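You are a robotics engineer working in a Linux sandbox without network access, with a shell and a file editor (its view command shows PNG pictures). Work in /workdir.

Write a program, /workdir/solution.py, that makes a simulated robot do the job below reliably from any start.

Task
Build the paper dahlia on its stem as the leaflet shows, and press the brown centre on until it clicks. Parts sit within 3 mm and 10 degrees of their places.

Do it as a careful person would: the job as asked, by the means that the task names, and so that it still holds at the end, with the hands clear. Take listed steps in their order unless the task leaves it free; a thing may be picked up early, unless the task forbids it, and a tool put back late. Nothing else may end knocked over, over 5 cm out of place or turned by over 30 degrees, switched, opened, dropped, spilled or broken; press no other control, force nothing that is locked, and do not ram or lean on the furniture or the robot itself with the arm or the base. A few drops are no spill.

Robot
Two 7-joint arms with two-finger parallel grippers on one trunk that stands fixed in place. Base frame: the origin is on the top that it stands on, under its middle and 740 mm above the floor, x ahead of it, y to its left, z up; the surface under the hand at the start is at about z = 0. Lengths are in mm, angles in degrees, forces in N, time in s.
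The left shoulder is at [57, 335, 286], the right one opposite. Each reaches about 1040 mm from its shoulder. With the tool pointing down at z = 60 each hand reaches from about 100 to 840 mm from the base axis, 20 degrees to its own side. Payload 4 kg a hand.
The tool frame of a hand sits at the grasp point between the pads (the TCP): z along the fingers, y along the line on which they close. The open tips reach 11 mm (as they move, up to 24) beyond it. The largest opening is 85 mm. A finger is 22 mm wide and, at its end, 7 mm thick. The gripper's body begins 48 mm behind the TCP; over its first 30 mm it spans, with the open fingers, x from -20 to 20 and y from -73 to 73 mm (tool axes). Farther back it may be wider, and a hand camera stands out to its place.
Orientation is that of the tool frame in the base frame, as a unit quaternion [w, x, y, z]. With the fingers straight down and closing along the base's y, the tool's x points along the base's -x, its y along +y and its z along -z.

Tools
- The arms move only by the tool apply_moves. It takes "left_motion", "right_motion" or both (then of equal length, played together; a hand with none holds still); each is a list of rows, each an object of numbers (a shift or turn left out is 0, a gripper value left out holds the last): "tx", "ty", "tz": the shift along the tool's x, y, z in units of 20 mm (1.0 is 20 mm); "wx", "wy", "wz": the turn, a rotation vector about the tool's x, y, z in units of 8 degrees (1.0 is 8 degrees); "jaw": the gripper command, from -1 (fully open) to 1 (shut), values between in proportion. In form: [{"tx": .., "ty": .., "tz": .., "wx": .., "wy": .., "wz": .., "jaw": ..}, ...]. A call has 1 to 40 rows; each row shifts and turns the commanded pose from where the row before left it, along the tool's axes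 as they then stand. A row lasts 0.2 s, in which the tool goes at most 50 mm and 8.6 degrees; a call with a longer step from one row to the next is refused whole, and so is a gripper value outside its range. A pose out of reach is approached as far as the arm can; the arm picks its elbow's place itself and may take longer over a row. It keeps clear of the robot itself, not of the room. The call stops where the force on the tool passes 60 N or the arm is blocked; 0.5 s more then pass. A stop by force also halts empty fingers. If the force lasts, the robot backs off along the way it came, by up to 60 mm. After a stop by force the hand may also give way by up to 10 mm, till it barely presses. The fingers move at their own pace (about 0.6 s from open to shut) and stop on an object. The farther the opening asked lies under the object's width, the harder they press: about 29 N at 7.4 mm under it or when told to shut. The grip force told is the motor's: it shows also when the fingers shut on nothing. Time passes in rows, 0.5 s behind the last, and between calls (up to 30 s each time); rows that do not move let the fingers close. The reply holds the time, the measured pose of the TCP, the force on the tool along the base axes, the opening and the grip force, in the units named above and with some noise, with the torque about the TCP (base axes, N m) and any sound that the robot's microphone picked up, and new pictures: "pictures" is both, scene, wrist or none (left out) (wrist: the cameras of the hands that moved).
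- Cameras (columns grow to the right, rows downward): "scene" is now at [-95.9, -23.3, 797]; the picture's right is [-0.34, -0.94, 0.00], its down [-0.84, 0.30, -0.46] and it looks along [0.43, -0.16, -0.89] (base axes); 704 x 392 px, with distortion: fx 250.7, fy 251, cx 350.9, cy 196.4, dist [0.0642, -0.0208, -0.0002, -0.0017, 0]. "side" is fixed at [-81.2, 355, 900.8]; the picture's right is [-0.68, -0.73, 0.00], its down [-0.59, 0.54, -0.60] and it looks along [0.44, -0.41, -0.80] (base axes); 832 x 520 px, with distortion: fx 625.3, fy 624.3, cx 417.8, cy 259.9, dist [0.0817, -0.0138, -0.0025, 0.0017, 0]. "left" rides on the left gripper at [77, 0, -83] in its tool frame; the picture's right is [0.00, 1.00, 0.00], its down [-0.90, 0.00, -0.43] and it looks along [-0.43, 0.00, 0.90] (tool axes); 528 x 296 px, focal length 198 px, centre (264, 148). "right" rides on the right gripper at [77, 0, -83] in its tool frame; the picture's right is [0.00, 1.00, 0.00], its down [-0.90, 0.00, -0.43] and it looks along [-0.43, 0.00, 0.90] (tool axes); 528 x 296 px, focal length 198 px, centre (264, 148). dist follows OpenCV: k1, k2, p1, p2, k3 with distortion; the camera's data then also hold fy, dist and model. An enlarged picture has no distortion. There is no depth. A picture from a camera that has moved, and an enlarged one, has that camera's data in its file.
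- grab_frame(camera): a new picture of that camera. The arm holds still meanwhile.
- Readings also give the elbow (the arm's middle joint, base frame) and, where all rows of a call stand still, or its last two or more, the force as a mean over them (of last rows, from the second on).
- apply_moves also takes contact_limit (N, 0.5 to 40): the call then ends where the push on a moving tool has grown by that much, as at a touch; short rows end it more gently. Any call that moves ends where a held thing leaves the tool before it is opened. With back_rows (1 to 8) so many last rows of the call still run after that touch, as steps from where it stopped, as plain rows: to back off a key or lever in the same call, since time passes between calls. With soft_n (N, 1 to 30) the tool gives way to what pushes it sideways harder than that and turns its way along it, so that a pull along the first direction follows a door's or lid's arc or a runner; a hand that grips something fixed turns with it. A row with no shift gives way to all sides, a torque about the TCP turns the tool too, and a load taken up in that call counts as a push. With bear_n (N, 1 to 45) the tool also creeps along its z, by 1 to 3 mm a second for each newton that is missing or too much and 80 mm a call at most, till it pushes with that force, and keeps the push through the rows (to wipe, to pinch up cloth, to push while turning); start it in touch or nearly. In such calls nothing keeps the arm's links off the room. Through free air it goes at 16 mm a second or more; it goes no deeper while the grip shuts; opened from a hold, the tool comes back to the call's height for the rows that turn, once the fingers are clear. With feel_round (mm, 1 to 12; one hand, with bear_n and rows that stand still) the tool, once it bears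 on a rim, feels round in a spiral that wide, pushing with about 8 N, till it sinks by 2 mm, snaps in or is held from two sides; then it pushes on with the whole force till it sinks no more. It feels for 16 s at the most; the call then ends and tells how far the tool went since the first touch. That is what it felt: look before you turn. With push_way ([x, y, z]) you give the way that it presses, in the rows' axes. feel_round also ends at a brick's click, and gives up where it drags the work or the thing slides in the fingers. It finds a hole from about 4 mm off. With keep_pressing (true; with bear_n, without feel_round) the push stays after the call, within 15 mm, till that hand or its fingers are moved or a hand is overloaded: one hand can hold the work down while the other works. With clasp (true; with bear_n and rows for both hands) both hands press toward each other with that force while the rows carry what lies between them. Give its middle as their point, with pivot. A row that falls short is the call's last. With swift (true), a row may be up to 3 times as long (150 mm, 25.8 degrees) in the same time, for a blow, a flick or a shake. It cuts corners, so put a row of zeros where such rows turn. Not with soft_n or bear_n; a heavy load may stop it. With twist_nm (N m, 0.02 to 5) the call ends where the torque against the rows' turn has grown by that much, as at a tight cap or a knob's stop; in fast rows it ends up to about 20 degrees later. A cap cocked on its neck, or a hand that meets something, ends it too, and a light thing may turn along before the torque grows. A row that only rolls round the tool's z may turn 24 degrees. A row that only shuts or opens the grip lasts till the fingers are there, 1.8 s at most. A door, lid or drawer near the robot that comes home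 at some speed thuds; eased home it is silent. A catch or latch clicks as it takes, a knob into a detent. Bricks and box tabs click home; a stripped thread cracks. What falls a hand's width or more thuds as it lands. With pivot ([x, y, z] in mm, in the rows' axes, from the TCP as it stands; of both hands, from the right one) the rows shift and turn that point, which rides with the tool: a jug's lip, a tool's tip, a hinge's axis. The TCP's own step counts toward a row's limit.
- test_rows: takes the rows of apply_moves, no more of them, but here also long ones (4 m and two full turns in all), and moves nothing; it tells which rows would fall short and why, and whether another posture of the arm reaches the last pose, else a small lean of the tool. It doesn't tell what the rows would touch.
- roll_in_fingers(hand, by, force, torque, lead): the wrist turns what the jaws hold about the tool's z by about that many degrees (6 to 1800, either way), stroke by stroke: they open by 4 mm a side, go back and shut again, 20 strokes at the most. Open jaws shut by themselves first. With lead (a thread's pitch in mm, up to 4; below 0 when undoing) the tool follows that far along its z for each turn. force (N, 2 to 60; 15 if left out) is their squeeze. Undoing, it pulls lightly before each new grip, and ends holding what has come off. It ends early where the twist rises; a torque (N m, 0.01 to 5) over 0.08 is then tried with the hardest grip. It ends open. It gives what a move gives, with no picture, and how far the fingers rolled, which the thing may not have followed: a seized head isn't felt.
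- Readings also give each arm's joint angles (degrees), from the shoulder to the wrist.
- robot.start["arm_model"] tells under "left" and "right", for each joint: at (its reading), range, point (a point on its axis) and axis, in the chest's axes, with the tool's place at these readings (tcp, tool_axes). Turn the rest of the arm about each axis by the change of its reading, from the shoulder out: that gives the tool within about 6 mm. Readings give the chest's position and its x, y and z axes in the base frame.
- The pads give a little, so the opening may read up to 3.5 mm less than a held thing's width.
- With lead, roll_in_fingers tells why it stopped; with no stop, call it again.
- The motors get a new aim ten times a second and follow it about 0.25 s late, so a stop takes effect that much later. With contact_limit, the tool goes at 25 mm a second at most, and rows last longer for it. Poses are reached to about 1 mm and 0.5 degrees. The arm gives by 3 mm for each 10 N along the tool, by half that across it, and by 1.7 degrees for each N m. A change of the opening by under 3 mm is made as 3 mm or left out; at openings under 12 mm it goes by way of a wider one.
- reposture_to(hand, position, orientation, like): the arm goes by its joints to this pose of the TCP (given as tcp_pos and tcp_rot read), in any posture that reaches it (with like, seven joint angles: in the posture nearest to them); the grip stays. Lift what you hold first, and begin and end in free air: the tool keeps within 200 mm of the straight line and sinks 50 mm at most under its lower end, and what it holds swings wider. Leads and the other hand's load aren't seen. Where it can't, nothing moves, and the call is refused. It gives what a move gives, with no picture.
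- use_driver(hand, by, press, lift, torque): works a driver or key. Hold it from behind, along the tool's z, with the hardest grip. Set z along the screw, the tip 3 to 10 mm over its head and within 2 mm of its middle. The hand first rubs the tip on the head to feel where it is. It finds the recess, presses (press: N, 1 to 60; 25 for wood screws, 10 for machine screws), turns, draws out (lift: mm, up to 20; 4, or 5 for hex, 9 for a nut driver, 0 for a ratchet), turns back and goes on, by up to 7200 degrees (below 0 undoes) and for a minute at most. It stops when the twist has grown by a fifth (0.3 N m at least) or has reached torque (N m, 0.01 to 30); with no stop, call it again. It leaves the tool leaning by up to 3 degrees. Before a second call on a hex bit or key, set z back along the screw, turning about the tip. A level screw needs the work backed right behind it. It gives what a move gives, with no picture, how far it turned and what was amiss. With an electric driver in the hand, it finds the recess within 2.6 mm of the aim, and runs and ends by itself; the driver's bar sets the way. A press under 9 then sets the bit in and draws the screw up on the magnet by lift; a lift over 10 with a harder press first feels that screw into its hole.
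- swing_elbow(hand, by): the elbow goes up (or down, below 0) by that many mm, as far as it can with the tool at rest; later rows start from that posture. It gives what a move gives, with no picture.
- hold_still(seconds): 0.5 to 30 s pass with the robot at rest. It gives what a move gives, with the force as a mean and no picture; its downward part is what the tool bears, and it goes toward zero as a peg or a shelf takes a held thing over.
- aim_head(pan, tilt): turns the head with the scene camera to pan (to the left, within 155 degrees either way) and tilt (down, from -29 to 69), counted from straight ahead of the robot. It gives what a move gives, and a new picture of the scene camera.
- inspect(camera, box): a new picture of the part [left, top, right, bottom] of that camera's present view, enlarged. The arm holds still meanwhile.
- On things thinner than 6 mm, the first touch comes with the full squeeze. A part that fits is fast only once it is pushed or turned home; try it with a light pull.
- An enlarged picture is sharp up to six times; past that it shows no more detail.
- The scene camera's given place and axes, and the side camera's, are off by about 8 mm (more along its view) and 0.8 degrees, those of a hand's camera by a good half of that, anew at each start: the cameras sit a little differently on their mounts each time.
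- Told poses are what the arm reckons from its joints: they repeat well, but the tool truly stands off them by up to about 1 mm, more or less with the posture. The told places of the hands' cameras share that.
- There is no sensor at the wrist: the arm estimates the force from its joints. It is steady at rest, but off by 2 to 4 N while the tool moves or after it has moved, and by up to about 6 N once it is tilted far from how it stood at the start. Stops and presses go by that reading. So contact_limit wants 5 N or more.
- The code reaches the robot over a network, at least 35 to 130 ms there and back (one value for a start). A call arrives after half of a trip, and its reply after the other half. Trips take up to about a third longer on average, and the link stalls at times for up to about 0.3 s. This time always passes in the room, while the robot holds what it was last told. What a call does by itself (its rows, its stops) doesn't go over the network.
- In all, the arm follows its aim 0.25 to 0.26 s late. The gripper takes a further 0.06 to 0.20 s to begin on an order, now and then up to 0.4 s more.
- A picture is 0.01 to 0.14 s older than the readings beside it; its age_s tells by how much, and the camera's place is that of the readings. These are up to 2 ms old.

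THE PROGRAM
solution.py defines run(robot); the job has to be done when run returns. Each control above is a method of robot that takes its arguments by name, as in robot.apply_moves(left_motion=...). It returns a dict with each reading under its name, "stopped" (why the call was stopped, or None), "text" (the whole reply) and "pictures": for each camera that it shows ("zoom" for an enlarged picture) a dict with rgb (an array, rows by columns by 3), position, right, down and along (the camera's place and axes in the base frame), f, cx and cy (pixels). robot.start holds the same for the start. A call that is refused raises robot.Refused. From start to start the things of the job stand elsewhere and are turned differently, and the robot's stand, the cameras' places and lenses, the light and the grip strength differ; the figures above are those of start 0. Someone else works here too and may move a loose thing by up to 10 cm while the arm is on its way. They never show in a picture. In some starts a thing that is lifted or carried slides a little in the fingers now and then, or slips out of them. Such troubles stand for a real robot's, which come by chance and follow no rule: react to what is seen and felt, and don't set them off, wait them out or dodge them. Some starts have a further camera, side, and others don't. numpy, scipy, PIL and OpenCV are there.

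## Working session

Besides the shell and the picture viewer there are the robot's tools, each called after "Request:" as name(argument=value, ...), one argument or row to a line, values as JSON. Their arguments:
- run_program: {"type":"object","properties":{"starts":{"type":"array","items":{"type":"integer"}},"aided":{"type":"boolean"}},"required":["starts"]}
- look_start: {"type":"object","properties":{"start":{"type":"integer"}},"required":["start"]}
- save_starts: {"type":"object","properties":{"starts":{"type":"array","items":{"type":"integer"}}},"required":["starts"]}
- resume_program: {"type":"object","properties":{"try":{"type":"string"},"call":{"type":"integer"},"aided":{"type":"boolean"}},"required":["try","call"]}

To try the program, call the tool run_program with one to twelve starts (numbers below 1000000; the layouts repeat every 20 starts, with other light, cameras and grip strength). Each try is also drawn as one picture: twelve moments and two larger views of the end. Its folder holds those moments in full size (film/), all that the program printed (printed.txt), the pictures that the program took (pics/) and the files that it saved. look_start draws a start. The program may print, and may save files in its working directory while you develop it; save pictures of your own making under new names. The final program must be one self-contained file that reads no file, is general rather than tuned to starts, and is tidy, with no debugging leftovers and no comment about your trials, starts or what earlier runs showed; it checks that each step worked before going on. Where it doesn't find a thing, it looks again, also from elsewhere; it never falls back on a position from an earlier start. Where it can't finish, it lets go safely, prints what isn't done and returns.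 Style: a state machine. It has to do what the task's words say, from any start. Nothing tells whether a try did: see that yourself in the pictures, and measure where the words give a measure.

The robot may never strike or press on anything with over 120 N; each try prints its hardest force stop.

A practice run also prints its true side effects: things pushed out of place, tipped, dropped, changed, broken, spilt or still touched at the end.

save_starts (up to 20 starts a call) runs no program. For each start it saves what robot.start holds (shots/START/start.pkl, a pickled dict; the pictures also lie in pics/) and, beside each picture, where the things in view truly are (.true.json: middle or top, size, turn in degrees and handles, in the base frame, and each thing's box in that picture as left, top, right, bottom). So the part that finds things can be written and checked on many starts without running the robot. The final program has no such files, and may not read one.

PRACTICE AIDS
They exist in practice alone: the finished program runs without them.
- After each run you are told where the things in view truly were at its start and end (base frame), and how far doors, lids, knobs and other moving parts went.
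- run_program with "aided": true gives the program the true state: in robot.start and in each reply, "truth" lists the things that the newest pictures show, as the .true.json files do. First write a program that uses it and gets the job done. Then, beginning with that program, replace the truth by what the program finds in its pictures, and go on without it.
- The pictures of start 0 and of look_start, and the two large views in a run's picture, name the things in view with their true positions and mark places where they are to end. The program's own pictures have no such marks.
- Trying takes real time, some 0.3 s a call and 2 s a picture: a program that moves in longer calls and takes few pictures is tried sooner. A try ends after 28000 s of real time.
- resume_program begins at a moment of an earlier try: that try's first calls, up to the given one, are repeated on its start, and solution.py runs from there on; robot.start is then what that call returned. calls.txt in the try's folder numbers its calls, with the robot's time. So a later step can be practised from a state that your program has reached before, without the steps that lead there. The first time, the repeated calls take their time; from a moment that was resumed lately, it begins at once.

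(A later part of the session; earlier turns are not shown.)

```bash
cd /workdir; cat src/a_geometry.py src/b_vision.py
```

```text
"""Builds the paper dahlia on its stem and presses the brown centre on.

The head camera finds the things on the table. The hand cameras, calibrated on the stem, measure
each part where it lies, in the fingers and on the stem, by matching a model of its shape.
Lengths are in mm, angles in degrees, forces in N.
"""
import heapq
from dataclasses import dataclass
from enum import Enum, auto
from itertools import product

import cv2
import numpy as np
from scipy.optimize import least_squares

# ---------------------------------------------------------------------------------------------
# Geometry
# ---------------------------------------------------------------------------------------------

UP = np.array([0.0, 0.0, 1.0])
FINGERS_DOWN = np.diag([-1.0, 1.0, -1.0])


def norm(vectors):
    return np.linalg.norm(vectors, axis=-1)


def unit(vectors):
    return vectors / np.maximum(norm(vectors), 1e-9)[..., None]


def wrap(angle, period=360.0):
    return (angle + period / 2) % period - period / 2


def bearing(vector):
    return np.degrees(np.arctan2(vector[1], vector[0]))


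def turn(x, y, z):
    """The rotation matrix of a rotation vector."""
    return cv2.Rodrigues(np.radians([x, y, z]))[0]


def turn_vector(matrix):
    return np.degrees(cv2.Rodrigues(matrix)[0].ravel())


def lean_to(axis):
    """The rotation vector that takes the vertical to this axis by the shortest way."""
    hinge = np.array([1e-7 - axis[1], axis[0], 0])
    return unit(hinge) * np.degrees(np.arctan2(norm(hinge), axis[2]))


def circle(radius, height, count):
    angles = np.arange(count) * 2 * np.pi / count
    return np.stack([radius * np.cos(angles), radius * np.sin(angles), np.full(count, height)], 1)


def solid(profile, count=32):
    """Points on a body of revolution, given as (radius, height) pairs."""
    return np.vstack([circle(radius, height, count) for radius, height in profile])


class Pose:
    """A place and three axes. Calling it maps points from its own frame to the outer one."""

    def __init__(self, at=(0, 0, 0), axes=np.eye(3)):
        self.at, self.axes = np.array(at, float), axes

    def __call__(self, points):
        return np.asarray(points) @ self.axes.T + self.at

    def __matmul__(self, other):
        return Pose(self(other.at), self.axes @ other.axes)

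    def inverse(self):
        return Pose(-self.at @ self.axes, self.axes.T)

    def shifted(self, shift):
        return Pose(self.at + shift, self.axes)

    def raised_to(self, height):
        return Pose([*self.at[:2], height], self.axes)

    def spun(self, angle):
        return Pose(self.at, self.axes @ turn(0, 0, angle))

    def turned(self, vector, pivot):
        """Turned by a rotation vector about a point, both in the outer frame."""
        return Pose(pivot, turn(*vector)) @ self.shifted(-pivot)

    def nudged(self, step):
        """Shifted by the first three numbers and turned by the last three, in the outer axes."""
        return Pose(self.at + step[:3], turn(*step[3:]) @ self.axes)

    def is_near(self, other, distance, angle):
        error = self.inverse() @ other
        return norm(error.at) < distance and norm(turn_vector(error.axes)) < angle

    @property
    def axis(self):
        return self.axes[:, 2]

    @property
    def tilt(self):
        return norm(lean_to(self.axis))

    @property
    def yaw(self):
        return bearing((turn(*-lean_to(self.axis)) @ self.axes)[:, 0])


# ---------------------------------------------------------------------------------------------
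# The kit
# ---------------------------------------------------------------------------------------------

MAT_TOP = 9.0
STAND_FOOT = ((52, 0), (52, 28))
COLLAR_RADIUS, COLLAR_TOP = 12.0, 85.0
PIN_TOP = 155.0
PIN = ((3, COLLAR_TOP), (3, PIN_TOP - 3), (1.5, PIN_TOP))
LEAVES = np.array(list(product((-69, 69), (-20, 20), (42, 72)))) @ turn(0, 0, 22).T
HUB_HEIGHT, HOLE_RADIUS = 10.0, 3.2
HUB = ((10, 0), (10, HUB_HEIGHT))
CAP = ((11.9, 0.4), (11.9, 20.8), (9, 25.5))
LEAFLET_HEIGHT, LEAFLET_SLOPE = 265.0, 0.52


def petal_ring(fold, length, slopes, half_widths, cup, short=None):
    """The four-cornered faces of a ring of petals, with a long petal along x.

    slopes and half_widths run from a petal's root to its tip, and cup says how far its edges curl
    up. With short (share of the length, rise at the root, extra slope), a shorter petal stands
    between each two long ones.
    """
    steps = length * np.array([0.2, 0.2, 0.15, 0.15, 0.15, 0.15])
    width = np.array(half_widths)
    curl = cup * width ** 2 / width.max()
    kinds = []
    for share, rise, steeper in [(1, 0, 0)] + ([short] if short else []):
        slope = np.radians(np.add(slopes, steeper))
        out = 8.5 + np.append(0, np.cumsum(share * steps * np.cos(slope)))
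        up = 1.5 + rise + np.append(0, np.cumsum(share * steps * np.sin(slope)))
        bend = np.interp(np.arange(7), np.arange(6) + 0.5, slope)
        edge = np.stack([out - curl * np.sin(bend), width, up + curl * np.cos(bend)], 1)
        kinds.append(np.stack([edge, np.stack([out, 0 * out, up], 1), edge * [1, -1, 1]], 1))
    petals = kinds * fold
    mesh = np.array([petal @ turn(0, 0, 360 * k / len(petals)).T for k, petal in enumerate(petals)])
    corners = [mesh[:, :-1, :-1], mesh[:, 1:, :-1], mesh[:, 1:, 1:], mesh[:, :-1, 1:]]
    return np.stack(corners, 3).reshape(-1, 4, 3)


@dataclass
class Colour:
    hue: tuple
    saturation: tuple


@dataclass
class Grip:
    """How a part is held.

    The pads close at the height pinch, as far as out from its axis, and reach bite beyond. Once
    they touch it they are told to close by squeeze, which narrows the part by the share give.
    """
    width: float
    pinch: float
    bite: float
    opened: float
    squeeze: float
    give: float = 0.0
    out: float = 0.0

    @property
    def on_hub(self):
        return self.pinch < HUB_HEIGHT and not self.out


@dataclass(eq=False)
class Part:
    """A part's frame has its origin under the middle of its core and its z along the hole.

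    rim is the grip across two long petals, for a ring that lies upside down.
    """
    name: str
    colour: Colour
    fold: int
    faces: np.ndarray
    core: tuple
    grip: Grip
    rim: Grip = None

    def __post_init__(self):
        self.points = np.vstack([self.faces.reshape(-1, 3), solid(self.core)])
        self.radius = norm(self.points[:, :2]).max()
        self.height = self.points[:, 2].max()
        self.middle = UP * self.height / 2
        self.period = 360 / self.fold
        self.is_ring = len(self.faces) > 0


def hub_grip(bite):
    return Grip(width=20, pinch=8, bite=bite, opened=25, squeeze=8)


def rim_grip(width, out, pinch):
    return Grip(width, pinch, bite=4, opened=min(width + 8, 85), squeeze=3.4, out=out)


LEAF_GREEN = Colour((68, 123), (0.42, 1))
MAT_GREEN = Colour((132, 186), (0.23, 0.8))

CALYX = Part('calyx', LEAF_GREEN, 6,
             petal_ring(6, 46.4, (10, 5, 3, 2, 5, 2), (2.1, 3.5, 4.9, 7.3, 10.5, 7.2, 1.7), 0.09),
             HUB, hub_grip(4), rim_grip(61, 37, 5.5))
LARGEST = Part('largest petal ring', Colour((315, 348), (0.6, 1)), 7,
               petal_ring(7, 73.8, (1, 5, 9, 12, 13, 9), (3.7, 5.9, 8.4, 13.1, 13.4, 7.8, 0.5),
                          0.13, (0.92, 0.7, 0.8)),
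               HUB, hub_grip(4), rim_grip(77, 60, 8.5))
LARGE = Part('large petal ring', Colour((344, 365), (0.72, 1)), 7,
             petal_ring(7, 62.5, (-2, 8, 19, 28, 33, 27), (3.5, 5.3, 8.4, 13.7, 13.9, 8.4, 2.3),
                        0.1, (0.924, 0.5, 1.8)),
             HUB, hub_grip(3.7), rim_grip(68, 54, 16))
MEDIUM = Part('medium petal ring', Colour((3, 29), (0.55, 1)), 6,
              petal_ring(6, 57.3, (2, 15, 31, 46, 52, 44), (2.6, 5.1, 8.2, 12.2, 11.5, 6.3, 1),
                         0.14, (0.933, 0.6, 2.6)),
              HUB, hub_grip(3.3), rim_grip(63, 43, 24))
SMALL = Part('small petal ring', Colour((335, 378), (0.17, 0.68)), 6,
             petal_ring(6, 49.5, (0, 9, 40, 60, 72, 69), (2.7, 3.5, 5.7, 8.9, 9.6, 6.6, 2),
                        0.38, (0.96, -0.1, 3.9)),
             HUB, hub_grip(3), rim_grip(52, 38, 24))
STAMENS = Part('stamen ring', Colour((27, 62), (0.5, 1)), 10,
               petal_ring(10, 29.1, (-4, 38, 59, 70, 80, 83), (2.4, 1.5, 2.3, 2.9, 2.9, 2.3, 1.4),
                          0.39, (0.951, 0.6, 3.8)),
               HUB, Grip(width=48.8, pinch=21, bite=6, opened=56, squeeze=3.4, give=0.014))
CENTRE = Part('brown centre', Colour((2, 36), (0.5, 1)), 360, np.zeros((0, 4, 3)),
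              CAP, Grip(width=24, pinch=20, bite=6, opened=36, squeeze=8))

LEAFLET_ORDER = (CALYX, LARGEST, LARGE, MEDIUM, SMALL, STAMENS, CENTRE)


# ---------------------------------------------------------------------------------------------
# Seeing
# ---------------------------------------------------------------------------------------------

def sample(image, pixels):
    spots = pixels.reshape(len(pixels), -1, 2).astype(np.float32)
    values = cv2.remap(image, spots, None, cv2.INTER_LINEAR, borderMode=cv2.BORDER_REPLICATE)
    return values.reshape(pixels.shape[:-1] + image.shape[2:])


def disc(size):
    return cv2.getStructuringElement(cv2.MORPH_ELLIPSE, (int(size) | 1,) * 2)


def coloured(hsv, colour):
    """Where a picture has this colour, leaving out the faint tint that it casts into shadows."""
    hue, saturation, value = np.moveaxis(hsv, -1, 0)
    mask = (hue - colour.hue[0]) % 360 < colour.hue[1] - colour.hue[0]
    mask &= (saturation > colour.saturation[0]) & (saturation <= colour.saturation[1])
    chroma = saturation * value
    mask &= chroma > 0.025
    return mask & (chroma > 0.14 * np.percentile(chroma[mask], 75)) if mask.any() else mask


def white_balanced(picture):
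    """The picture without the colour cast that its palest things show."""
    rgb = np.asarray(picture['rgb'], np.float32)
    paleness = rgb.min(2) * (rgb.max(2) < 250)
    tint = np.median(unit(rgb[paleness >= np.percentile(paleness, 93)]), 0)
    return {**picture, 'rgb': rgb * tint.mean() / tint}


class View:
    """A picture with its camera. mount corrects the told camera pose; hidden bodies are ignored."""

    def __init__(self, picture, mount=np.zeros(6), hidden=()):
        self.image = cv2.GaussianBlur(np.asarray(picture['rgb'], np.float32), (0, 0), 0.8)
        self.hsv = cv2.cvtColor(self.image / 255, cv2.COLOR_RGB2HSV)
        self.size = np.array(self.image.shape[1::-1])
        self.focal = np.array([picture['f'], picture.get('fy', picture['f'])], float)
        self.middle = np.array([picture['cx'], picture['cy']]) - 0.5
        axes = np.stack([picture['right'], picture['down'], picture['along']], 1)
        self.told = Pose(picture['position'], axes)
        self.remount(mount)
        self.usable = 1 - self.draw(hulls=hidden)

    def hide(self, part, pose):
        drawn = self.draw(pose(part.faces), [pose(solid(part.core))])
        self.usable *= 1 - cv2.dilate(drawn, np.ones((5, 5)))

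    def keep_dark(self, colour, size):
        """Greys out all but the dark patches of this colour that are so many pixels wide."""
        mask, value = coloured(self.hsv, colour), self.hsv[..., 2]
        if mask.any():
            dark = (mask & (value < 0.66 * np.percentile(value[mask], 90))).astype(np.uint8)
            self.hsv[..., 1] *= cv2.morphologyEx(dark, cv2.MORPH_OPEN, disc(size))

    def remount(self, mount):
        self.camera = self.told @ Pose(mount[:3], turn(*mount[3:]))

    def project(self, points):
        seen = (points - self.camera.at) @ self.camera.axes
        return self.middle + self.focal * seen[..., :2] / np.maximum(seen[..., 2:], 1)

    def ray(self, pixel):
        return self.camera.axes @ unit(np.append((pixel - self.middle) / self.focal, 1))

    def scale(self, point):
        """Pixels for each mm at this point."""
        return self.focal[0] / max((point - self.camera.at) @ self.camera.axis, 1)

    def shows(self, pixels):
        inside = ((pixels > 2) & (pixels < self.size - 3)).all(-1)
        return inside & (sample(self.usable, pixels) > 0.5)

    def draw(self, faces=(), hulls=(), shrink=1):
        """The mask that these faces and convex bodies cover."""
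        def corners(points):
            pixels = (self.project(points) + 0.5) / shrink - 0.5
            return np.round(16 * np.clip(pixels, -3e4, 3e4)).astype(np.int32)

        mask = np.zeros(self.size[::-1] // shrink, np.uint8)
        for face in corners(faces) if len(faces) else ():
            cv2.fillConvexPoly(mask, face, 1, shift=4)
        for body in hulls:
            cv2.fillConvexPoly(mask, cv2.convexHull(corners(body)), 1, shift=4)
        return mask.astype(np.float32)

    def contrast(self, pixels, normals, offsets):
        """The colour step across an edge and the brightness, at each offset along its normal."""
        across = normals[:, None, None]
        along = across[..., ::-1] * [-1, 1] * np.arange(-3, 4, 1.5)[:, None]
        spots = pixels[:, None, None] + offsets[:, None, None] * across + along
        ahead = sample(self.image, spots + 0.75 * across).mean(2)
        behind = sample(self.image, spots - 0.75 * across).mean(2)
        return norm(ahead - behind), norm(ahead + behind) / 2

    def find_edges(self, pixels, normals, reach):
        """For each pixel: how far along its normal the likeliest edge lies, and how sure it is."""
        offsets = np.arange(-np.ceil(reach) - 1, np.ceil(reach) + 1.1, 0.5)
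        step, brightness = self.contrast(pixels, normals, offsets)
        peaks = (step[:, 1:-1] >= step[:, :-2]) & (step[:, 1:-1] > step[:, 2:])
        strength = np.pad(peaks, ((0, 0), (1, 1))) * step / (brightness + 40)
        best = (np.sqrt(strength) * np.exp(-0.5 * (offsets / reach) ** 2)).argmax(1)
        each = np.arange(len(best))
        before, at, after = (step[each, best + k] for k in (-1, 0, 1))
        between = 0.25 * (before - after) / np.minimum(before - 2 * at + after, -1e-9)
        sureness = np.clip((strength[each, best] - 0.008) / 0.04, 0, 1) * self.shows(pixels)
        return offsets[best] + np.clip(between, -0.5, 0.5), sureness


class Silhouettes:
    """Compares a part's model with the patches of its colour in some views."""

    LIKELY_ERROR = np.array([20, 20, 20, 30, 30, 30])

    def __init__(self, part, views, shrink=1):
        def shrunk(view, mask):
            size = tuple(int(side) for side in view.size // shrink)
            return cv2.resize(mask.astype(np.float32), size, interpolation=cv2.INTER_AREA)

        self.part, self.views, self.shrink = part, views, shrink
        self.core = solid(part.core)
        self.masks = [shrunk(view, coloured(view.hsv, part.colour)) for view in views]
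        self.usable = [shrunk(view, view.usable) for view in views]

    def drawn(self, pose):
        faces, core = pose(self.part.faces), pose(self.core)
        return [view.draw(faces, [core], self.shrink) for view in self.views]

    def misfit(self, pose, blur):
        """The difference between model and pictures, blurred by that many pixels."""
        skip = max(1, int(blur))
        return np.concatenate([
            cv2.GaussianBlur((drawn - mask) * usable, (0, 0), blur)[::skip, ::skip].ravel()
            for drawn, mask, usable in zip(self.drawn(pose), self.masks, self.usable)])

    def fit(self, pose, blurs):
        """Improves the pose by one Gauss-Newton step for each blur."""
        pixel = self.shrink / np.mean([view.scale(pose.at) for view in self.views])
        centred, back = pose @ Pose(self.part.middle), Pose(-self.part.middle)
        total = np.zeros(6)
        for blur in blurs:
            def misfit(step):
                return self.misfit(centred.nudged(total + step) @ back, blur)

            probe = 0.5 * blur * pixel * np.repeat([1, np.degrees(1 / self.part.radius)], 3)
            error = misfit(np.zeros(6))
            slopes = np.stack([(misfit(step) - misfit(-step)) / 2 for step in np.diag(probe)], 1)
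            weighted = slopes.T / (1 + (error / 0.5) ** 2)
            pull = 0.5 * (probe / self.LIKELY_ERROR) ** 2
            total -= probe * np.linalg.solve(weighted @ slopes + np.diag(pull + 1e-3),
                                             weighted @ error + pull * total / probe)
        return centred.nudged(total) @ back

    def cost(self, pose):
        return np.sum(self.misfit(pose, 1) ** 2)

    def best_spin(self, pose):
        count = 12 if self.part.is_ring else 1
        return min((pose.spun(self.part.period * k / count) for k in range(count)), key=self.cost)

    def overlap(self, pose):
        """Intersection over union in the worst view, not counting colour far from the model."""
        shares = []
        for view, drawn, mask, usable in zip(self.views, self.drawn(pose), self.masks, self.usable):
            margin = int(12 * view.scale(pose.at) / self.shrink) | 1
            near = cv2.dilate(drawn, np.ones((margin, margin))) * usable
            both, either = (drawn * mask * near).sum(), (np.maximum(drawn, mask) * near).sum()
            shares.append(both / (either + 1))
        return min(shares)


def rim_edge(view, pose, radius, height, count):
    """Model points on a circle, with the edge's normals in the picture."""
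    points = circle(radius, height, count)
    pixels = view.project(pose(points))
    return points, unit(np.roll(pixels, -1, 0) - np.roll(pixels, 1, 0))[:, ::-1] * [1, -1]


def hull_edge(view, pose, profile, count):
    """Model points on the outline of a body of revolution, with its normals in the picture."""
    points = solid(profile, 96)
    pixels = view.project(pose(points))
    order = cv2.convexHull(pixels.astype(np.float32), returnPoints=False)[:, 0]
    order = np.append(order, order[0])
    sides = np.diff(pixels[order], axis=0)
    run = np.append(0, np.cumsum(norm(sides)))
    at = (np.arange(count) + 0.5) * run[-1] / count
    spread = np.stack([np.interp(at, run, points[order, k]) for k in range(3)], 1)
    return spread, unit(sides[np.searchsorted(run, at) - 1])[:, ::-1] * [1, -1]


def joined(*edges):
    return tuple(np.vstack(column) for column in zip(*edges))


def stand_edges(view, pose):
    return joined(hull_edge(view, pose, PIN, 90), hull_edge(view, pose, STAND_FOOT, 70),
                  rim_edge(view, pose, COLLAR_RADIUS, COLLAR_TOP, 40))


def petal_edge(view, pose, part):
    """Model points on the outline of the petals, with its normals in the picture."""
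    roots, tips = (part.faces[:, ends].reshape(-1, 3) for ends in ([0, 3], [1, 2]))
    points = np.vstack([roots + share * (tips - roots) for share in (0.25, 0.75)])
    normals = unit(view.project(pose(tips)) - view.project(pose(roots)))[:, ::-1] * [1, -1]
    normals, pixels = np.vstack([normals, normals]), view.project(pose(points))
    covered = view.draw(pose(part.faces), [pose(solid(part.core))])
    free = sample(covered, pixels + 2.5 * normals) + sample(covered, pixels - 2.5 * normals)
    outline = np.abs(free - 1) < 0.3
    return points[outline], normals[outline]


def part_edges(part):
    """A function that gives the part's outline and the rims on the side that the camera sees."""
    def edges(view, pose):
        from_above = pose.inverse()(view.camera.at)[2] > part.middle[2]
        radius, height = part.core[-1 if from_above else 0]
        outline = petal_edge(view, pose, part) if part.is_ring else hull_edge(view, pose, CAP, 100)
        rims = [rim_edge(view, pose, radius, height, 40)]
        if part.is_ring or not from_above:
            rims.append(rim_edge(view, pose, HOLE_RADIUS, height, 20))
        return joined(outline, *rims)
    return edges


def fit_edges(views, edges, place, give, reaches):
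    """Fits the numbers from which place(numbers, view) makes a pose to the edges in the views.

    give is how far each number is likely to be from zero, and reaches is how far from the model
    an edge is sought in each round. Returns the numbers with the share of the model's edge that
    was found where it belongs.
    """
    def offsets(numbers):
        return np.concatenate([
            ((view.project(place(numbers, view)(points)) * normals).sum(1) - seen) / spread
            for view, (points, normals, seen, spread) in zip(views, matches)])

    def residuals(numbers):
        error = offsets(numbers)
        worth = weights * min(1, 50 * len(views) / len(weights))
        return np.append(np.sign(error) * np.sqrt(worth * np.log1p(error ** 2)), numbers / give)

    numbers, give = np.zeros(len(give)), np.array(give)
    for reach in reaches:
        matches, weights, shown = [], [], 0
        for view in views:
            pose = place(numbers, view)
            points, normals = edges(view, pose)
            pixels = view.project(pose(points))
            span = max(reach * view.scale(pose(points.mean(0))), 1.5)
            offset, sureness = view.find_edges(pixels, normals, span)
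            seen = (pixels * normals).sum(1) + offset
            matches.append((points, normals, seen, max(0.3 * span, 0.5)))
            weights = np.append(weights, sureness)
            shown += view.shows(pixels).sum()
        numbers = least_squares(residuals, numbers, x_scale=give, max_nfev=8).x
    return numbers, ((np.abs(offsets(numbers)) < 2) & (weights > 0.3)).sum() / max(shown, 1)


def fit_pose(views, edges, pose, give, reaches):
    step, share = fit_edges(views, edges, lambda step, _: pose.nudged(step), give, reaches)
    return pose.nudged(step), share


def scan_edges(view, edges, pose, span, pitch):
    """The level shift of the pose, within span, at which the model's edges have most contrast."""
    points, normals = edges(view, pose)
    line = np.arange(-span, span + 0.01, pitch)
    shifts = np.array(list(product(line, line, [0])))
    pixels = view.project(pose(points) + shifts[:, None])
    gap = max(1, 0.7 * pitch * view.scale(pose.at))
    image = cv2.GaussianBlur(view.image, (0, 0), gap)
    ahead, behind = sample(image, pixels + gap * normals), sample(image, pixels - gap * normals)
    step = norm(ahead - behind) / (norm(ahead + behind) / 2 + 40)
    return pose.shifted(shifts[(np.minimum(step, 0.25) * view.shows(pixels)).sum(1).argmax()])


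def calibrate(views, rough):
    """Finds a hand camera's mount and the stand's place that agree with all its views of it."""
    marks = np.vstack([circle(10, COLLAR_TOP, 4), circle(50, 28, 4), [UP * PIN_TOP] * 4])
    seen = []
    for view in views:
        near = scan_edges(view, stand_edges, rough, 20, 1.5)
        pose, _ = fit_pose([view], stand_edges, near, (5, 5, 4, 0.6, 0.6, 0.1), (3, 2, 1, 0.5))
        seen.append(view.project(pose(marks)))

    def place(numbers, view):
        view.remount(numbers[:6])
        return rough.shifted([*numbers[6:], 0])

    def mark_errors(numbers):
        placed = [place(numbers, view)(marks) for view in views]
        return np.ravel([view.project(points) - pixels
                         for view, points, pixels in zip(views, placed, seen)])

    first = least_squares(mark_errors, np.zeros(8), loss='soft_l1').x
    rest, share = fit_edges(views, stand_edges, lambda rest, view: place(first + rest, view),
                            (5, 5, 5, 0.5, 0.5, 0.5, 5, 5), (1.5, 1, 0.5, 0.3))
    return (first + rest)[:6], place(first + rest, views[0]), share


def match(part, views, guesses, give=(3, 3, 3, 4, 4, 4)):
    """The pose, from any of the guesses, whose edges fit best, and the share of them that does."""
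    edges = part_edges(part)
    fits = [fit_pose(views, edges, guess, give, (3, 2, 1.5, 1, 0.6)) for guess in guesses]
    pose, _ = max(fits, key=lambda fit: fit[1] + 0.02 * fit[0].axis[2])
    return fit_pose(views, edges, pose, give, (1, 0.6))


def colour_middle(part, views, near):
    """Where the views' rays to the patches of the part's colour meet, or None if one has none."""
    lines, sums = np.eye(3) * 1e-3, near * 1e-3
    for view in views:
        mask = (coloured(view.hsv, part.colour) * view.usable).astype(np.uint8)
        size = int(4 * view.scale(near)) | 1
        _, _, stats, middles = cv2.connectedComponentsWithStats(
            cv2.morphologyEx(mask, cv2.MORPH_CLOSE, np.ones((size, size))))
        if len(middles) < 2:
            return None
        appeal = stats[1:, cv2.CC_STAT_AREA] / (100 + norm(middles[1:] - view.project(near)))
        ray = view.ray(middles[1 + appeal.argmax()])
        across = np.eye(3) - np.outer(ray, ray)
        lines, sums = lines + across, sums + across @ view.camera.at
    return np.linalg.solve(lines, sums) if views else None


def locate(part, views, near):
    """The pose of a part that lies somehow near this point, and how well its model fits."""
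    middle = colour_middle(part, views, near)
    if middle is None:
        return Pose(near), 0
    if part.is_ring:
        leans = [*product([30], range(0, 360, 60)), *product([140], range(0, 360, 90))]
    else:
        leans = [*product([90], range(0, 360, 45))]
    poses = [Pose(middle, turn(0, 0, way) @ turn(lean, 0, 0)) @ Pose(-part.middle)
             for lean, way in [(0, 0), (180, 0), *leans]]

    rough, fine = Silhouettes(part, views, 4), Silhouettes(part, views, 2)
    poses = [rough.best_spin(rough.fit(pose, (5, 4, 3, 3))) for pose in poses]
    poses = sorted(poses, key=rough.cost)[:5]
    poses = [fine.best_spin(rough.fit(pose, (2, 1.5, 1))) for pose in poses]
    poses = sorted((fine.fit(pose, (2, 1.5, 1)) for pose in poses), key=fine.cost)[:3]
    poses.append(poses[0] @ Pose(2 * part.middle, turn(180, 0, 0)))
    pose, share = match(part, views, poses + [pose.spun(part.period / 2) for pose in poses])
    return pose, share * (fine.overlap(pose) > 0.5)
```

```bash
cd /workdir; cat src/c_room.py src/d_arm.py
```

```text
# ---------------------------------------------------------------------------------------------
# The table
# ---------------------------------------------------------------------------------------------

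class Setback(Exception):
    """A step has not worked."""


class FellShort(Setback):
    """An arm has not got to where it was sent."""


class TopView:
    """A view redrawn as a map of the table."""

    PITCH = 2.0
    GRID = np.stack(np.meshgrid(np.arange(40, 700, PITCH), np.arange(-640, 640, PITCH), MAT_TOP,
                                indexing='ij'), -1)[:, :, 0]

    def __init__(self, view):
        pixels = view.project(self.GRID)
        self.shown = view.shows(pixels)
        self.hsv = cv2.cvtColor(sample(view.image, pixels) / 255, cv2.COLOR_RGB2HSV)
        self.whiteness = self.hsv[..., 2] * (1 - self.hsv[..., 1])

    def patches(self, mask, gap, speck):
        """The points of each patch, largest first, with gaps closed and specks removed."""
        mask = (mask & self.shown).astype(np.uint8)
        mask = cv2.morphologyEx(mask, cv2.MORPH_CLOSE, disc(gap / self.PITCH))
        mask = cv2.morphologyEx(mask, cv2.MORPH_OPEN, disc(speck / self.PITCH))
        count, labels = cv2.connectedComponents(mask)
        return sorted((self.GRID[labels == k] for k in range(1, count)), key=len, reverse=True)

    def whiteness_near(self, point):
        return np.percentile(self.whiteness[norm(self.GRID - point) < 55], 85)

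    def sightings(self, part):
        """The places where this part may lie, the likeliest first."""
        def oddness(patch):
            return abs(np.log(len(patch) * self.PITCH ** 2 / (2.8 * part.radius ** 2)))

        patches = self.patches(coloured(self.hsv, part.colour), gap=0.4 * part.radius, speck=10)
        likely = sorted((patch for patch in patches if oddness(patch) < 1.6), key=oddness)
        return [patch.mean(0) + part.middle for patch in likely]


class Room:
    """Where the mat, the stand, the leaflet and the parts are."""

    ROBOT_POSTS = (((57, 335), 50, 0, 335), ((57, -335), 50, 0, 335), ((0, 0), 60, 0, 800))

    def __init__(self, view):
        top = TopView(view)
        self.mat, self.mat_reach = self.find_mat(top)
        self.stand = self.find_stand(top, view)
        self.leaflet, self.leaflet_reach = self.find_leaflet(top)
        self.built, self.loose = [], {}

    @staticmethod
    def find_mat(top):
        patches = top.patches(coloured(top.hsv, MAT_GREEN), gap=20, speck=30)
        if not patches:
            raise Setback('the mat is not in sight')
        pieces = np.vstack([patch for patch in patches if len(patch) > len(patches[0]) / 10])
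        middle, sides, angle = cv2.minAreaRect(pieces[:, :2].astype(np.float32))
        to_the_right = wrap(angle + 90 * (sides[1] > sides[0]) + 90, 180) - 90
        return Pose([*middle, MAT_TOP]).spun(to_the_right), np.sort(sides)[::-1] / 2

    def find_stand(self, top, view):
        """The stand is the green thing over a pale foot. It stands square on the mat."""
        greens = [patch.mean(0) for patch in top.patches(coloured(top.hsv, LEAF_GREEN), 30, 10)]
        greens = [point for point in greens if self.mat_margin(point) > 0]
        leaves = max(greens, key=top.whiteness_near, default=None)
        if leaves is None or top.whiteness_near(leaves) < 1.3 * np.median(top.whiteness):
            raise Setback('the stand is not in sight')
        ray = leaves - view.camera.at
        under = leaves + ray * [1, 1, 0] * LEAVES[:, 2].mean() / ray[2]
        return scan_edges(view, stand_edges, Pose(under, self.mat.axes), 30, 2)

    def find_leaflet(self, top):
        """The pose of the middle of the leaflet's lower edge, and half its width."""
        level = (top.whiteness_near(self.stand.at) + np.median(top.whiteness)) / 2
        paper = (top.whiteness > level) & (top.hsv[..., 1] < 0.3)
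        behind_stand = top.GRID[..., 0] > self.stand.at[0] + 100
        patches = top.patches(paper & behind_stand, gap=30, speck=20)
        if not patches:
            raise Setback('the leaflet is not in sight')
        sheet = patches[0]
        sides = sheet[sheet[:, 0] < sheet[:, 0].min() + 40, 1]
        lanes = np.unique(sides)[10:-10]
        fronts = np.array([sheet[sheet[:, 1] == lane, 0].min() for lane in lanes])
        half, centre = len(lanes) // 2, (sides.min() + sides.max()) / 2
        slope = np.median((fronts[-half:] - fronts[:half]) / (lanes[-half:] - lanes[:half]))
        middle = [np.median(fronts - slope * (lanes - centre)), centre, 0]
        return Pose(middle).spun(-np.degrees(np.arctan(slope))), np.ptp(sides) / 2

    def move_stand_to(self, place):
        """Corrects the map by the stand's place as the hand cameras have measured it."""
        shift = place - self.stand.at
        self.stand = self.stand.shifted(shift)
        self.mat = self.mat.shifted(shift)
        self.leaflet = self.leaflet.shifted(shift)

    def mat_margin(self, point):
        return (self.mat_reach - np.abs(self.mat.inverse()(point)[:2])).min()

    def seat(self, part):
        return self.stand.shifted(UP * (COLLAR_TOP + HUB_HEIGHT * LEAFLET_ORDER.index(part)))

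    def flower_radius(self):
        return max([norm(LEAVES[:, :2]).max()] + [part.radius for part in self.built])

    def leaflet_body(self):
        reach = self.leaflet_reach + 10
        corners = product((-reach, reach), (0, LEAFLET_HEIGHT + 10))
        return self.leaflet([(LEAFLET_SLOPE * height, side, height) for side, height in corners])

    def flower_bodies(self):
        stem = solid(((COLLAR_RADIUS, 0), (COLLAR_RADIUS, COLLAR_TOP), (5, PIN_TOP)))
        parts = [self.seat(part)(1.08 * part.points) for part in self.built]
        return [self.stand(stem), self.stand(LEAVES)] + parts

    def posts(self):
        """Upright cylinders (axis, radius, foot, top) round the robot's trunk and the things."""
        axis, floor = self.stand.at[:2], self.stand.at[2]
        yield from self.ROBOT_POSTS
        yield axis, 68, 0, floor + LEAVES[:, 2].max()
        yield axis, COLLAR_RADIUS, 0, floor + PIN_TOP
        for part in self.built:
            yield axis, part.radius, self.seat(part).at[2], self.seat(part).at[2] + part.height
        for part, place in self.loose.items():
            yield place[:2], part.radius + 5, 0, MAT_TOP + part.height

    def clearance(self, centres, radii):
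        """The least gap between these balls and the posts, the leaflet or the wall behind it."""
        gaps = []
        for axis, radius, foot, top in self.posts():
            aside = np.maximum(norm(centres[..., :2] - axis) - radius, 0)
            gaps.append(np.hypot(aside, centres[..., 2] - np.clip(centres[..., 2], foot, top)))
        x, y, z = np.moveaxis(self.leaflet.inverse()(centres), -1, 0)
        outside = [(LEAFLET_SLOPE * z - x) / np.hypot(1, LEAFLET_SLOPE),
                   np.abs(y) - self.leaflet_reach, z - LEAFLET_HEIGHT]
        gaps += [norm(np.maximum(np.stack(outside, -1), 0)), LEAFLET_SLOPE * LEAFLET_HEIGHT - x]
        return (np.min(gaps, 0) - radii).min(-1)

    def space(self, spot):
        """The radius that is free around a spot on the table."""
        return self.clearance(np.array([(*spot[:2], height) for height in (30, 120)]), 0)

# ---------------------------------------------------------------------------------------------
# The arms
#
# A hand's pose has its origin at the TCP, z towards the wrist and y along the closing line.
# ---------------------------------------------------------------------------------------------

WIDE_OPEN = 85.0
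TRAVEL_HEIGHT = 230.0
WRIST = np.array([0, 0, 309.4])
WRIST_RANGE = (252.0, 724.0)
HAND_CAMERA = Pose((-77, 0, 83), turn(0, 154.5, 0) @ turn(0, 0, 90))
HAND_FOCAL, HAND_PICTURE = 198.0, np.array([528, 296])
HAND_BALLS = np.array([(0, -40, 62, 26), (0, 40, 62, 26), (-82, -10, 92, 25), (-82, 10, 92, 25),
                       (-55, -25, 175, 30), (-55, 25, 175, 30),
                       *((0, 0, height, 48) for height in range(110, 340, 45))])


def finger_length(opening):
    """How far the fingertips reach beyond the TCP."""
    return np.interp(opening, (19, 25, 40, 55, 70, 85), (24, 23.8, 22.6, 20, 16.2, 10.8))


def finger_bodies(opening):
    """Convex bodies around the fingers and their links."""
    tip, pad = -finger_length(opening), opening / 2
    finger = [(12, pad, tip - 1), (12, pad + 8.5, tip - 1), (9, pad + 15, tip + 5),
              (12, pad, tip + 44), (10, pad + 17, tip + 44)]
    links = [(19, pad, tip + 47), (10, pad + 38, tip + 43), (22, 5, 66), (16, 0.45 * pad + 60, 64)]
    return [np.vstack([np.multiply(body, (front, side, 1)) for front in (1, -1)])
            for body in (finger, links) for side in (1, -1)]


def enlarge(robot, camera, middle, half, size):
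    """A new picture of the box around a pixel, as far as it lies within the camera's view."""
    middle = np.clip(middle, 0, size)
    box = np.clip([middle - half, middle + half], 0, size).round().astype(int)
    return robot.inspect(camera=camera, box=box.ravel().tolist())['pictures']['zoom']


def row_of(change):
    """The row of apply_moves that changes a hand's pose like this."""
    numbers = [*FINGERS_DOWN @ change.at / 20, *FINGERS_DOWN @ turn_vector(change.axes) / 8]
    return dict(zip(('tx', 'ty', 'tz', 'wx', 'wy', 'wz'), map(float, numbers)))


class Arm:
    """One arm. mount corrects its camera's pose, and bias is its error in placing the stem."""

    def __init__(self, robot, side):
        self.robot, self.side = robot, side
        self.sign = 1 if side == 'left' else -1
        self.shoulder = np.array([57, 335 * self.sign, 286])
        self.rest = Pose((400, 500 * self.sign, 420)).spun(70 * self.sign)
        self.mount = np.zeros(6)
        self.bias = np.zeros(3)
        self.sounds = ''
        self.note(robot.start)
        self.asked_opening = self.opening
        self.plain_posture = list(robot.start[f'{side}_joint angles'])
        self.home = self.wound((420, 260 * self.sign, 380), 40)

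    def note(self, reply):
        w, *vector = reply[f'{self.side}_tcp_rot']
        angle = np.degrees(2 * np.arctan2(norm(vector), w))
        tool = turn(*angle * unit(np.array(vector)))
        self.pose = Pose(reply[f'{self.side}_tcp_pos'], tool @ FINGERS_DOWN)
        self.opening = reply[f'{self.side}_width']
        self.grip_force = reply[f'{self.side}_grasp_force']
        self.last_joint = reply[f'{self.side}_joint angles'][-1]
        self.sounds += str(reply.get('heard', ''))

    def heading(self, pose):
        return bearing(pose(WRIST) - self.shoulder)

    def winding(self, pose):
        """How far the wrist is rolled from the end of its range: 0 to 360."""
        return self.sign * (pose.yaw - self.heading(pose)) % 360

    def wound(self, at, winding):
        """The upright hand at this place, with the wrist rolled that far."""
        return Pose(at).spun(self.heading(Pose(at)) + self.sign * winding)

    def slack(self, pose):
        """How far the wrist is from being too near the shoulder or too far from it."""
        distance = norm(pose(WRIST) - self.shoulder)
        return min(distance - WRIST_RANGE[0], WRIST_RANGE[1] - distance)

    def rows(self, goals, step, angle):
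        """Rows that lead through the goals and roll the wrist the way that its range allows."""
        here, rows = self.pose, []
        guess = self.heading(here) + self.sign * (180 - self.last_joint)
        yaw = guess + wrap(here.yaw - guess)
        for goal in goals:
            roll = wrap(goal.yaw - yaw)
            if abs(roll) > 30:
                roll = self.heading(goal) + self.sign * self.winding(goal) - yaw
            start, lean, shift = here.at, lean_to(here.axis), goal.at - here.at
            tip = lean_to(goal.axis) - lean
            count = int(max(norm(shift) / step, (abs(roll) + norm(tip)) / angle)) + 1
            for share in np.arange(1, count + 1) / count:
                axes = turn(*lean + share * tip) @ turn(0, 0, yaw + share * roll)
                there = Pose(start + share * shift, axes)
                rows.append(row_of(here.inverse() @ there))
                here = there
            yaw += roll
        return rows

    def play(self, rows, **limits):
        """Returns why the rows were stopped, or None."""
        for first in range(0, len(rows), 40):
            motion = {f'{self.side}_motion': rows[first:first + 40]}
            reply = self.robot.apply_moves(**motion, **limits)
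            self.note(reply)
            if reply['stopped']:
                return reply['stopped']
        return None

    def reaches(self, *goals):
        reply = self.robot.test_rows(**{f'{self.side}_motion': self.rows(goals, 150, 40)})
        return 'short' not in reply['text']

    def go(self, *goals, step=45):
        stopped = self.play(self.rows(goals, step, 8))
        if stopped:
            raise Setback(f'the {self.side} arm was stopped: {stopped}')
        if not self.pose.is_near(goals[-1], 25, 10):
            raise FellShort(f'the {self.side} arm fell short')

    def rise(self, step):
        """Goes up to travel height, righting the hand and veering where it cannot go straight."""
        if self.pose.at[2] < TRAVEL_HEIGHT - 10:
            top = self.pose.raised_to(TRAVEL_HEIGHT)
            veer = unit(self.rest.at - top.at)
            others = [Pose(top.at + far * veer).spun(top.yaw) for far in (0, 50, 100)]
            self.go(next(filter(self.reaches, [top, *others]), top), step=step)

    def travel(self, goal, step=45):
        """Goes to a goal at travel height or above."""
        self.rise(step)
        self.go(goal, step=step)

    def park(self):
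        if norm(self.pose.at - self.rest.at) > 30:
            self.travel(self.rest)

    def unwind(self):
        """Goes by the joints to a plain posture, out of one that leaves no way on."""
        vector = turn_vector(self.home.axes @ FINGERS_DOWN)
        half = np.radians(norm(vector) / 2)
        orientation = np.append(np.cos(half), np.sin(half) * unit(vector))
        self.note(self.robot.reposture_to(hand=self.side, position=self.home.at.tolist(),
                                          orientation=orientation.tolist(),
                                          like=self.plain_posture))

    def settle(self, goal):
        """Creeps up on a nearby goal, against the friction of the joints."""
        for _ in range(6):
            if self.pose.is_near(goal, 0.45, 0.6):
                return
            error = goal.at - self.pose.at
            self.go(goal.shifted(-0.25 * error * (norm(error) < 2)), step=10)

    def feel(self, shift, limit=6):
        """Shifts the hand gently and returns how much of the way a touch has left undone."""
        goal, way, left = self.pose.shifted(shift), unit(shift), np.inf
        for _ in range(4):
            stopped = self.play(self.rows([goal], 2, 2), contact_limit=limit)
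            before, left = left, (goal.at - self.pose.at) @ way
            if not stopped or left < 2.5 or before - left < 1:
                break
            self.go(self.pose.shifted(-3 * way))
        return left

    def set_opening(self, opening):
        if max(abs(opening - self.opening), abs(opening - self.asked_opening)) > 3:
            self.asked_opening = opening
            self.play([{'jaw': float(1 - 2 * opening / WIDE_OPEN)}])

    def close(self, grip):
        """Narrows the opening try by try until the pads just touch, so that they do not strike."""
        for opening in grip.width - 0.6 * np.arange(1, 10):
            self.set_opening(opening + 4)
            self.set_opening(opening)
            if self.grip_force > 0.6 or self.opening > opening + 0.9:
                break
        self.set_opening(opening - grip.squeeze)

    def holds(self, grip):
        return max(self.asked_opening + 1.2, grip.width - 6) < self.opening < grip.width + 3

    def look(self, point=None, radius=None, hidden=()):
        """A view from the hand's camera, enlarged around the point if there is one."""
        self.note(self.robot.hold_still(seconds=0.5))
        if point is None:
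            picture = self.robot.grab_frame(camera=self.side)['pictures'][self.side]
        else:
            x, y, depth = (self.pose @ HAND_CAMERA).inverse()(point)
            middle = HAND_PICTURE / 2 + HAND_FOCAL * np.array([x, y]) / depth
            half = max(HAND_FOCAL * radius / depth, 25)
            picture = enlarge(self.robot, self.side, middle, half, HAND_PICTURE)
        fingers = [self.pose(body) for body in finger_bodies(self.opening)]
        return View(picture, self.mount, [*hidden, *fingers])
```

```bash
cd /workdir; sed -n 1,340p src/e_job.py
```

```text
# ---------------------------------------------------------------------------------------------
# The job
# ---------------------------------------------------------------------------------------------

class State(Enum):
    SURVEY = auto()
    CALIBRATE = auto()
    FIND = auto()
    EXAMINE = auto()
    RECHECK = auto()
    GRASP = auto()
    LIFT = auto()
    DRAG = auto()
    SET_DOWN = auto()
    ALIGN = auto()
    THREAD = auto()
    SEAT = auto()
    VERIFY = auto()
    REGRIP = auto()
    TAKE_OFF = auto()
    PRESS = auto()
    UNWIND = auto()
    RECOVER = auto()
    DONE = auto()
    GIVEN_UP = auto()


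MOST_SETBACKS = 16
MOST_STEPS_BACK = 6
FAIR_SHARE, GOOD_SHARE, SURE_SHARE = 0.55, 0.62, 0.8
MOST_SKEW = 14.0
MOST_LEAN, MOST_TIPPING_LEAN = 58.0, 103.0
MOST_MISTURN, MOST_DRIFT = 4.0, 7.5
WORKING_WINDING = 100.0
BACK_OFF, DRAG_LENGTH = 45.0, 80.0
HUB_SKEWS = range(-20, 21, 4)
OUTSIDE_SKEWS = (*HUB_SKEWS, *range(-45, -20, 5), *range(25, 90, 5), *range(90, 181, 15))
RESTING_COSTS = {0: 0, 10: 4, 20: 10, 28: 20, 90: 100, 70: 110, 105: 110, 122: 120}
TIPPING_COSTS = {62: 0, 70: 2, 78: 4, 85: 8, 92: 20, 99: 40}
TIPPING_HEIGHT = 340.0
PRESSES = (25, 32, 40)
CALIBRATION_SHOTS = ((85, (0, 0, 40)), (45, (50, 0, 60)), (85, (0, 60, 60)), (85, (0, -60, 60)),
                     (130, (0, 0, 40)), (175, (50, 0, 100)), (225, (0, 0, 40)))
SEARCH_SHOTS = ((260, 420, 150), (300, 150, 240), (380, 170, 120), (200, 60, 60))


def grasp_of(part, spin, skew):
    """The hand's pose in the part's frame: spun about its axis and skewed about the closing line.

    Skewed fingers take a hub near their lower corner, which would else meet the petals too soon.
    """
    grip = part.grip
    pinch = Pose(UP * grip.pinch if skew <= 90 else part.middle)
    aside = np.clip(-0.5 * skew, -5.5, 5.5) if grip.on_hub else 0
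    hand = Pose(axes=turn(0, 0, spin) @ turn(0, skew, 0))
    return pinch @ hand @ Pose((aside, 0, finger_length(grip.width) - grip.bite))


def rim_grasp_of(part, spin, skew):
    """The hand's pose in the frame of a ring that lies upside down, with its camera outward."""
    rim = part.rim
    tips = Pose(axes=turn(0, 0, spin + part.period / 2)) @ Pose((rim.out, 0, rim.pinch + rim.bite))
    hand = Pose(-UP * 11 * np.sin(np.radians(skew)), turn(0, 180 - skew, 0))
    return tips @ hand @ Pose(UP * finger_length(rim.width))


def way_down(hand, direction):
    """From travel height to the hand's pose, the last stretch against this direction."""
    before = hand.shifted(BACK_OFF * direction)
    return before.raised_to(max(TRAVEL_HEIGHT, before.at[2])), before, hand


class Builder:
    """The state machine. Each state is a method that returns the next state.

    found is the pose in which the present part was last seen lying, held its pose in the hand.
    """

    def __init__(self, robot):
        self.robot = robot
        self.arms = [Arm(robot, 'left'), Arm(robot, 'right')]
        self.room = None
        self.calibrated = False
        self.scene_shift = np.zeros(3)
        self.todo = list(LEAFLET_ORDER)
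        self.setbacks = 0
        self.misses = 0
        self.steps_back = 0
        self.leads = iter(())
        self.chosen = []
        self.shunned = []
        self.found = None
        self.held = None

    @property
    def part(self):
        return self.todo[0]

    @property
    def grip(self):
        return self.part.rim if self.part.rim and self.found.tilt > 130 else self.part.grip

    @property
    def holding(self):
        return self.held is not None and self.arm.holds(self.grip)

    @property
    def least_share(self):
        """How much of a model's edge has to fit. After some setbacks a poorer view has to do."""
        return GOOD_SHARE if self.setbacks < 3 else FAIR_SHARE

    def run(self):
        state = State.SURVEY
        while state not in (State.DONE, State.GIVEN_UP):
            try:
                state = getattr(self, state.name.lower())()
            except (Setback, self.robot.Refused) as setback:
                print(f'{self.part.name}, {state.name.lower()}: {setback}')
                self.setbacks += 1
                self.shunned += self.chosen[-1:]
                stuck = isinstance(setback, FellShort) and state is not State.UNWIND
                state = State.UNWIND if stuck else State.RECOVER
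            if self.setbacks > MOST_SETBACKS:
                state = State.GIVEN_UP
        self.withdraw()
        if state is State.DONE:
            print('The dahlia is built and its centre has clicked on.')
        else:
            print('Not done: ' + ', '.join(part.name for part in self.todo))

    # States ------------------------------------------------------------------------------------

    def survey(self):
        self.room = Room(self.look_from_head())
        return State.CALIBRATE

    def calibrate(self):
        """Each hand looks at the stem from several sides, for its place and the camera's mount."""
        rough, places = self.room.stand, []
        for arm in self.arms:
            self.use(arm)
            arm.mount = np.zeros(6)
            arm.travel(arm.wound(rough(UP * (PIN_TOP + 150)), 85))
            views = [arm.look(rough(UP * 95), 110)]
            rough = scan_edges(views[0], stand_edges, rough, 50, 2)
            for winding, shift in CALIBRATION_SHOTS:
                arm.go(arm.wound(rough(UP * PIN_TOP), winding) @ Pose(shift))
                views.append(arm.look(rough(UP * (PIN_TOP - 25)), 35))
            arm.mount, rough, share = calibrate(views, rough)
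            if share < 0.45:
                raise Setback('the views of the stem do not agree')
            places.append(rough.at)
        if norm(places[0] - places[1]) > 6:
            raise Setback('the hands do not agree on the place of the stem')
        middle = np.mean(places, 0)
        for arm, place in zip(self.arms, places):
            arm.bias = place - middle
        self.scene_shift = middle - self.room.stand.at
        self.room.move_stand_to(middle)
        self.calibrated = True
        return State.FIND

    def find(self):
        top = TopView(self.look_from_head(self.fixtures()))
        others = {part: top.sightings(part) for part in self.todo[1:]}
        self.room.loose = {part: places[0] for part, places in others.items() if places}
        self.leads = self.search(top)
        return State.EXAMINE

    def examine(self):
        """Measures the part from two sides at the next place where it may be."""
        lead = next(self.leads, None)
        if lead is None:
            raise Setback('it is nowhere in sight')
        views = self.look_twice(lead, self.part.radius + 25)
        self.found, share = locate(self.part, views, lead)
        if share < self.least_share:
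            return State.EXAMINE
        if self.on_stem(self.found):
            return State.VERIFY
        calyx_in_doubt = self.part is LARGEST and self.setbacks and self.found.at[2] < COLLAR_TOP
        return State.RECHECK if calyx_in_doubt else State.GRASP

    def recheck(self):
        """Sees whether a mishap has turned the calyx, before the largest ring hides it for good."""
        pose, share = self.see_on_stem(CALYX)
        turned = share > GOOD_SHARE and abs(self.misturn(CALYX, pose)) > MOST_DRIFT
        return self.step_back() if turned and self.steps_back < MOST_STEPS_BACK else State.GRASP

    def grasp(self):
        """Hovers over the part, sees it once more, and feels its way down onto it."""
        way = self.choose(self.rim_options() if self.grip.out else self.grasp_options())
        if not way:
            return State.DRAG
        arm, part, grasp = self.arm, self.part, self.found.inverse() @ way[-1]
        arm.set_opening(self.grip.opened)
        arm.go(*way[:-1])

        view = arm.look(self.found(part.middle), part.radius + 12)
        guesses = [self.found.shifted([x, y, 0]) for x, y in product((-3, 0, 3), repeat=2)]
        pose, share = match(part, [view], guesses)
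        if share < self.least_share:
            raise Setback('it has moved')

        hand = self.spun_like(pose, self.found) @ grasp
        arm.settle(hand.shifted(BACK_OFF * hand.axis))
        if arm.feel(hand.shifted(8 * hand.axis).at - arm.pose.at) > 3:
            raise Setback('something is in the way of the fingers')
        self.close_on(pose, hand)
        return State.LIFT

    def lift(self):
        arm = self.arm
        way = [arm.pose.shifted(UP * 55)]
        outward = (self.found.at - self.room.stand.at) * [1, 1, 0]
        overhang = self.room.flower_radius() + self.part.radius + 12 - norm(outward)
        if overhang > 0 and self.found.at[2] < COLLAR_TOP:
            way = [arm.pose.shifted(UP * 20), arm.pose.shifted(UP * 30 + overhang * unit(outward))]
        arm.go(*way, step=12)
        arm.rise(step=30)
        self.measure_held()
        return State.ALIGN if self.well_held(MOST_SKEW) else State.SET_DOWN

    def drag(self):
        """Draws a part that cannot be grasped into the open, with the shut fingertips."""
        self.setbacks += 1
        way = self.choose(self.drag_options())
        if not way:
            raise Setback('no hand can get at it')
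        arm, (*approach, start, end) = self.arm, way
        arm.set_opening(0)
        arm.go(*approach)
        arm.feel(start.at - arm.pose.at, limit=5)
        arm.feel(end.at - start.at, limit=8)
        arm.go(arm.pose.shifted(BACK_OFF * arm.pose.axis), step=8)
        return State.FIND

    def set_down(self):
        """Puts a badly held part on a free spot of the mat, from where it can be taken straight."""
        self.setbacks += 1
        way = self.choose(self.set_down_options())
        if not way:
            self.arm.travel(self.arm.home, step=25)
            raise Setback('there is no place to put it down')
        self.arm.go(*way[:-1], step=25)
        self.arm.feel(way[-1].at - UP - self.arm.pose.at, limit=5)
        self.room.loose[self.part] = (self.arm.pose @ self.held).at
        self.let_go(self.grip.opened)
        self.arm.go(*way[-3::-1], step=25)
        return State.FIND

    def align(self):
        """Brings the hole over the pin's tip, with the petals pointing as the leaflet shows."""
        arm = self.arm
        dodge = turn(0, 0, 120 * self.misses) @ [1.5 * (self.misses > 1), 0, 0]
        over = self.room.stand(UP * (PIN_TOP + 10)) + arm.bias + dodge
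        hand = self.hand_for(over, arm.wound(over, WORKING_WINDING))
        arm.travel(hand.raised_to(max(TRAVEL_HEIGHT, hand.at[2] + 20)), step=30)
        for _ in range(6):
            arm.settle(self.hand_for(over, arm.pose))
            pose = self.measure_held()
            if not self.well_held(MOST_SKEW + 6):
                return State.SET_DOWN
            centred = norm((pose.at - over)[:2]) < 0.7
            if centred and pose.tilt < 2 and abs(self.misturn(self.part, pose)) < 2:
                return State.THREAD
        raise Setback('it does not come to rest over the pin')

    def thread(self):
        arm, seat = self.arm, self.room.seat(self.part)
        left = arm.feel(UP * (seat.at[2] + 4 - (arm.pose @ self.held).at[2]), limit=8)
        self.check_held()
        if left > 4:
            self.misses += 1
            raise Setback('it does not slide down the pin')
        return State.SEAT

    def seat(self):
        """Turns the part true just above its seat, lowers it and lets go."""
        arm, seat = self.arm, self.room.seat(self.part)
        for _ in range(3):
            self.found = self.measure_held()
            misturn = self.misturn(self.part, self.found)
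            if abs(misturn) < 1.5:
                break
            arm.go(arm.pose.turned(-UP * misturn, self.found.at), step=2)
        arm.feel(UP * (seat.at[2] - 0.5 - self.found.at[2]))
        self.let_go(self.grip.width + 4)
        return State.VERIFY

    def verify(self):
        """Sees from above that the part sits at its height and points the right way."""
        part = self.part
        self.found, share = self.see_on_stem(part, self.found)
        if share < self.least_share or not self.on_stem(self.found):
            raise Setback('it is not on the stem')
        too_high = self.found.at[2] > self.room.seat(part).at[2] + (2.5 if part.is_ring else 5)
        if too_high or abs(self.misturn(part, self.found)) > MOST_MISTURN:
            return State.REGRIP
        if self.steps_back < MOST_STEPS_BACK and not self.heard_click() and self.drifted_rings():
            return State.TAKE_OFF
        if part is CENTRE and not self.heard_click():
            return State.PRESS
        self.room.built.append(self.todo.pop(0))
        self.setbacks, self.misses, self.shunned = 0, 0, []
        return State.FIND if self.todo else State.DONE

    def regrip(self):
        """Takes hold again of a part that sits too high on the stem or is turned wrongly."""
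        self.setbacks += 1
        self.grip_on_stem()
        return State.THREAD

    def take_off(self):
        """Puts the topmost part back on the mat, to get at a ring under it."""
        self.grip_on_stem()
        self.arm.go(self.arm.pose.raised_to(TRAVEL_HEIGHT), step=4)
        self.measure_held()
        self.set_down()
        return self.step_back()

    def press(self):
        """Presses on the top of the centre with the shut fingertips until it clicks."""
        arm = self.arm
        arm.set_opening(0)
        arm.settle(Pose(self.found(UP * (CENTRE.height + finger_length(0) + 8)), arm.pose.axes))
        arm.feel(-11 * UP)
        for force in PRESSES:
            if not self.heard_click():
                arm.play([{'tz': 0.0}] * 6, bear_n=force)
        arm.go(arm.pose.shifted(UP * BACK_OFF), step=10)
        if not self.heard_click():
            raise Setback('it has not clicked')
        return State.VERIFY

    def unwind(self):
        """Frees an arm that has run into its own limits."""
        self.arm.rise(step=8)
```

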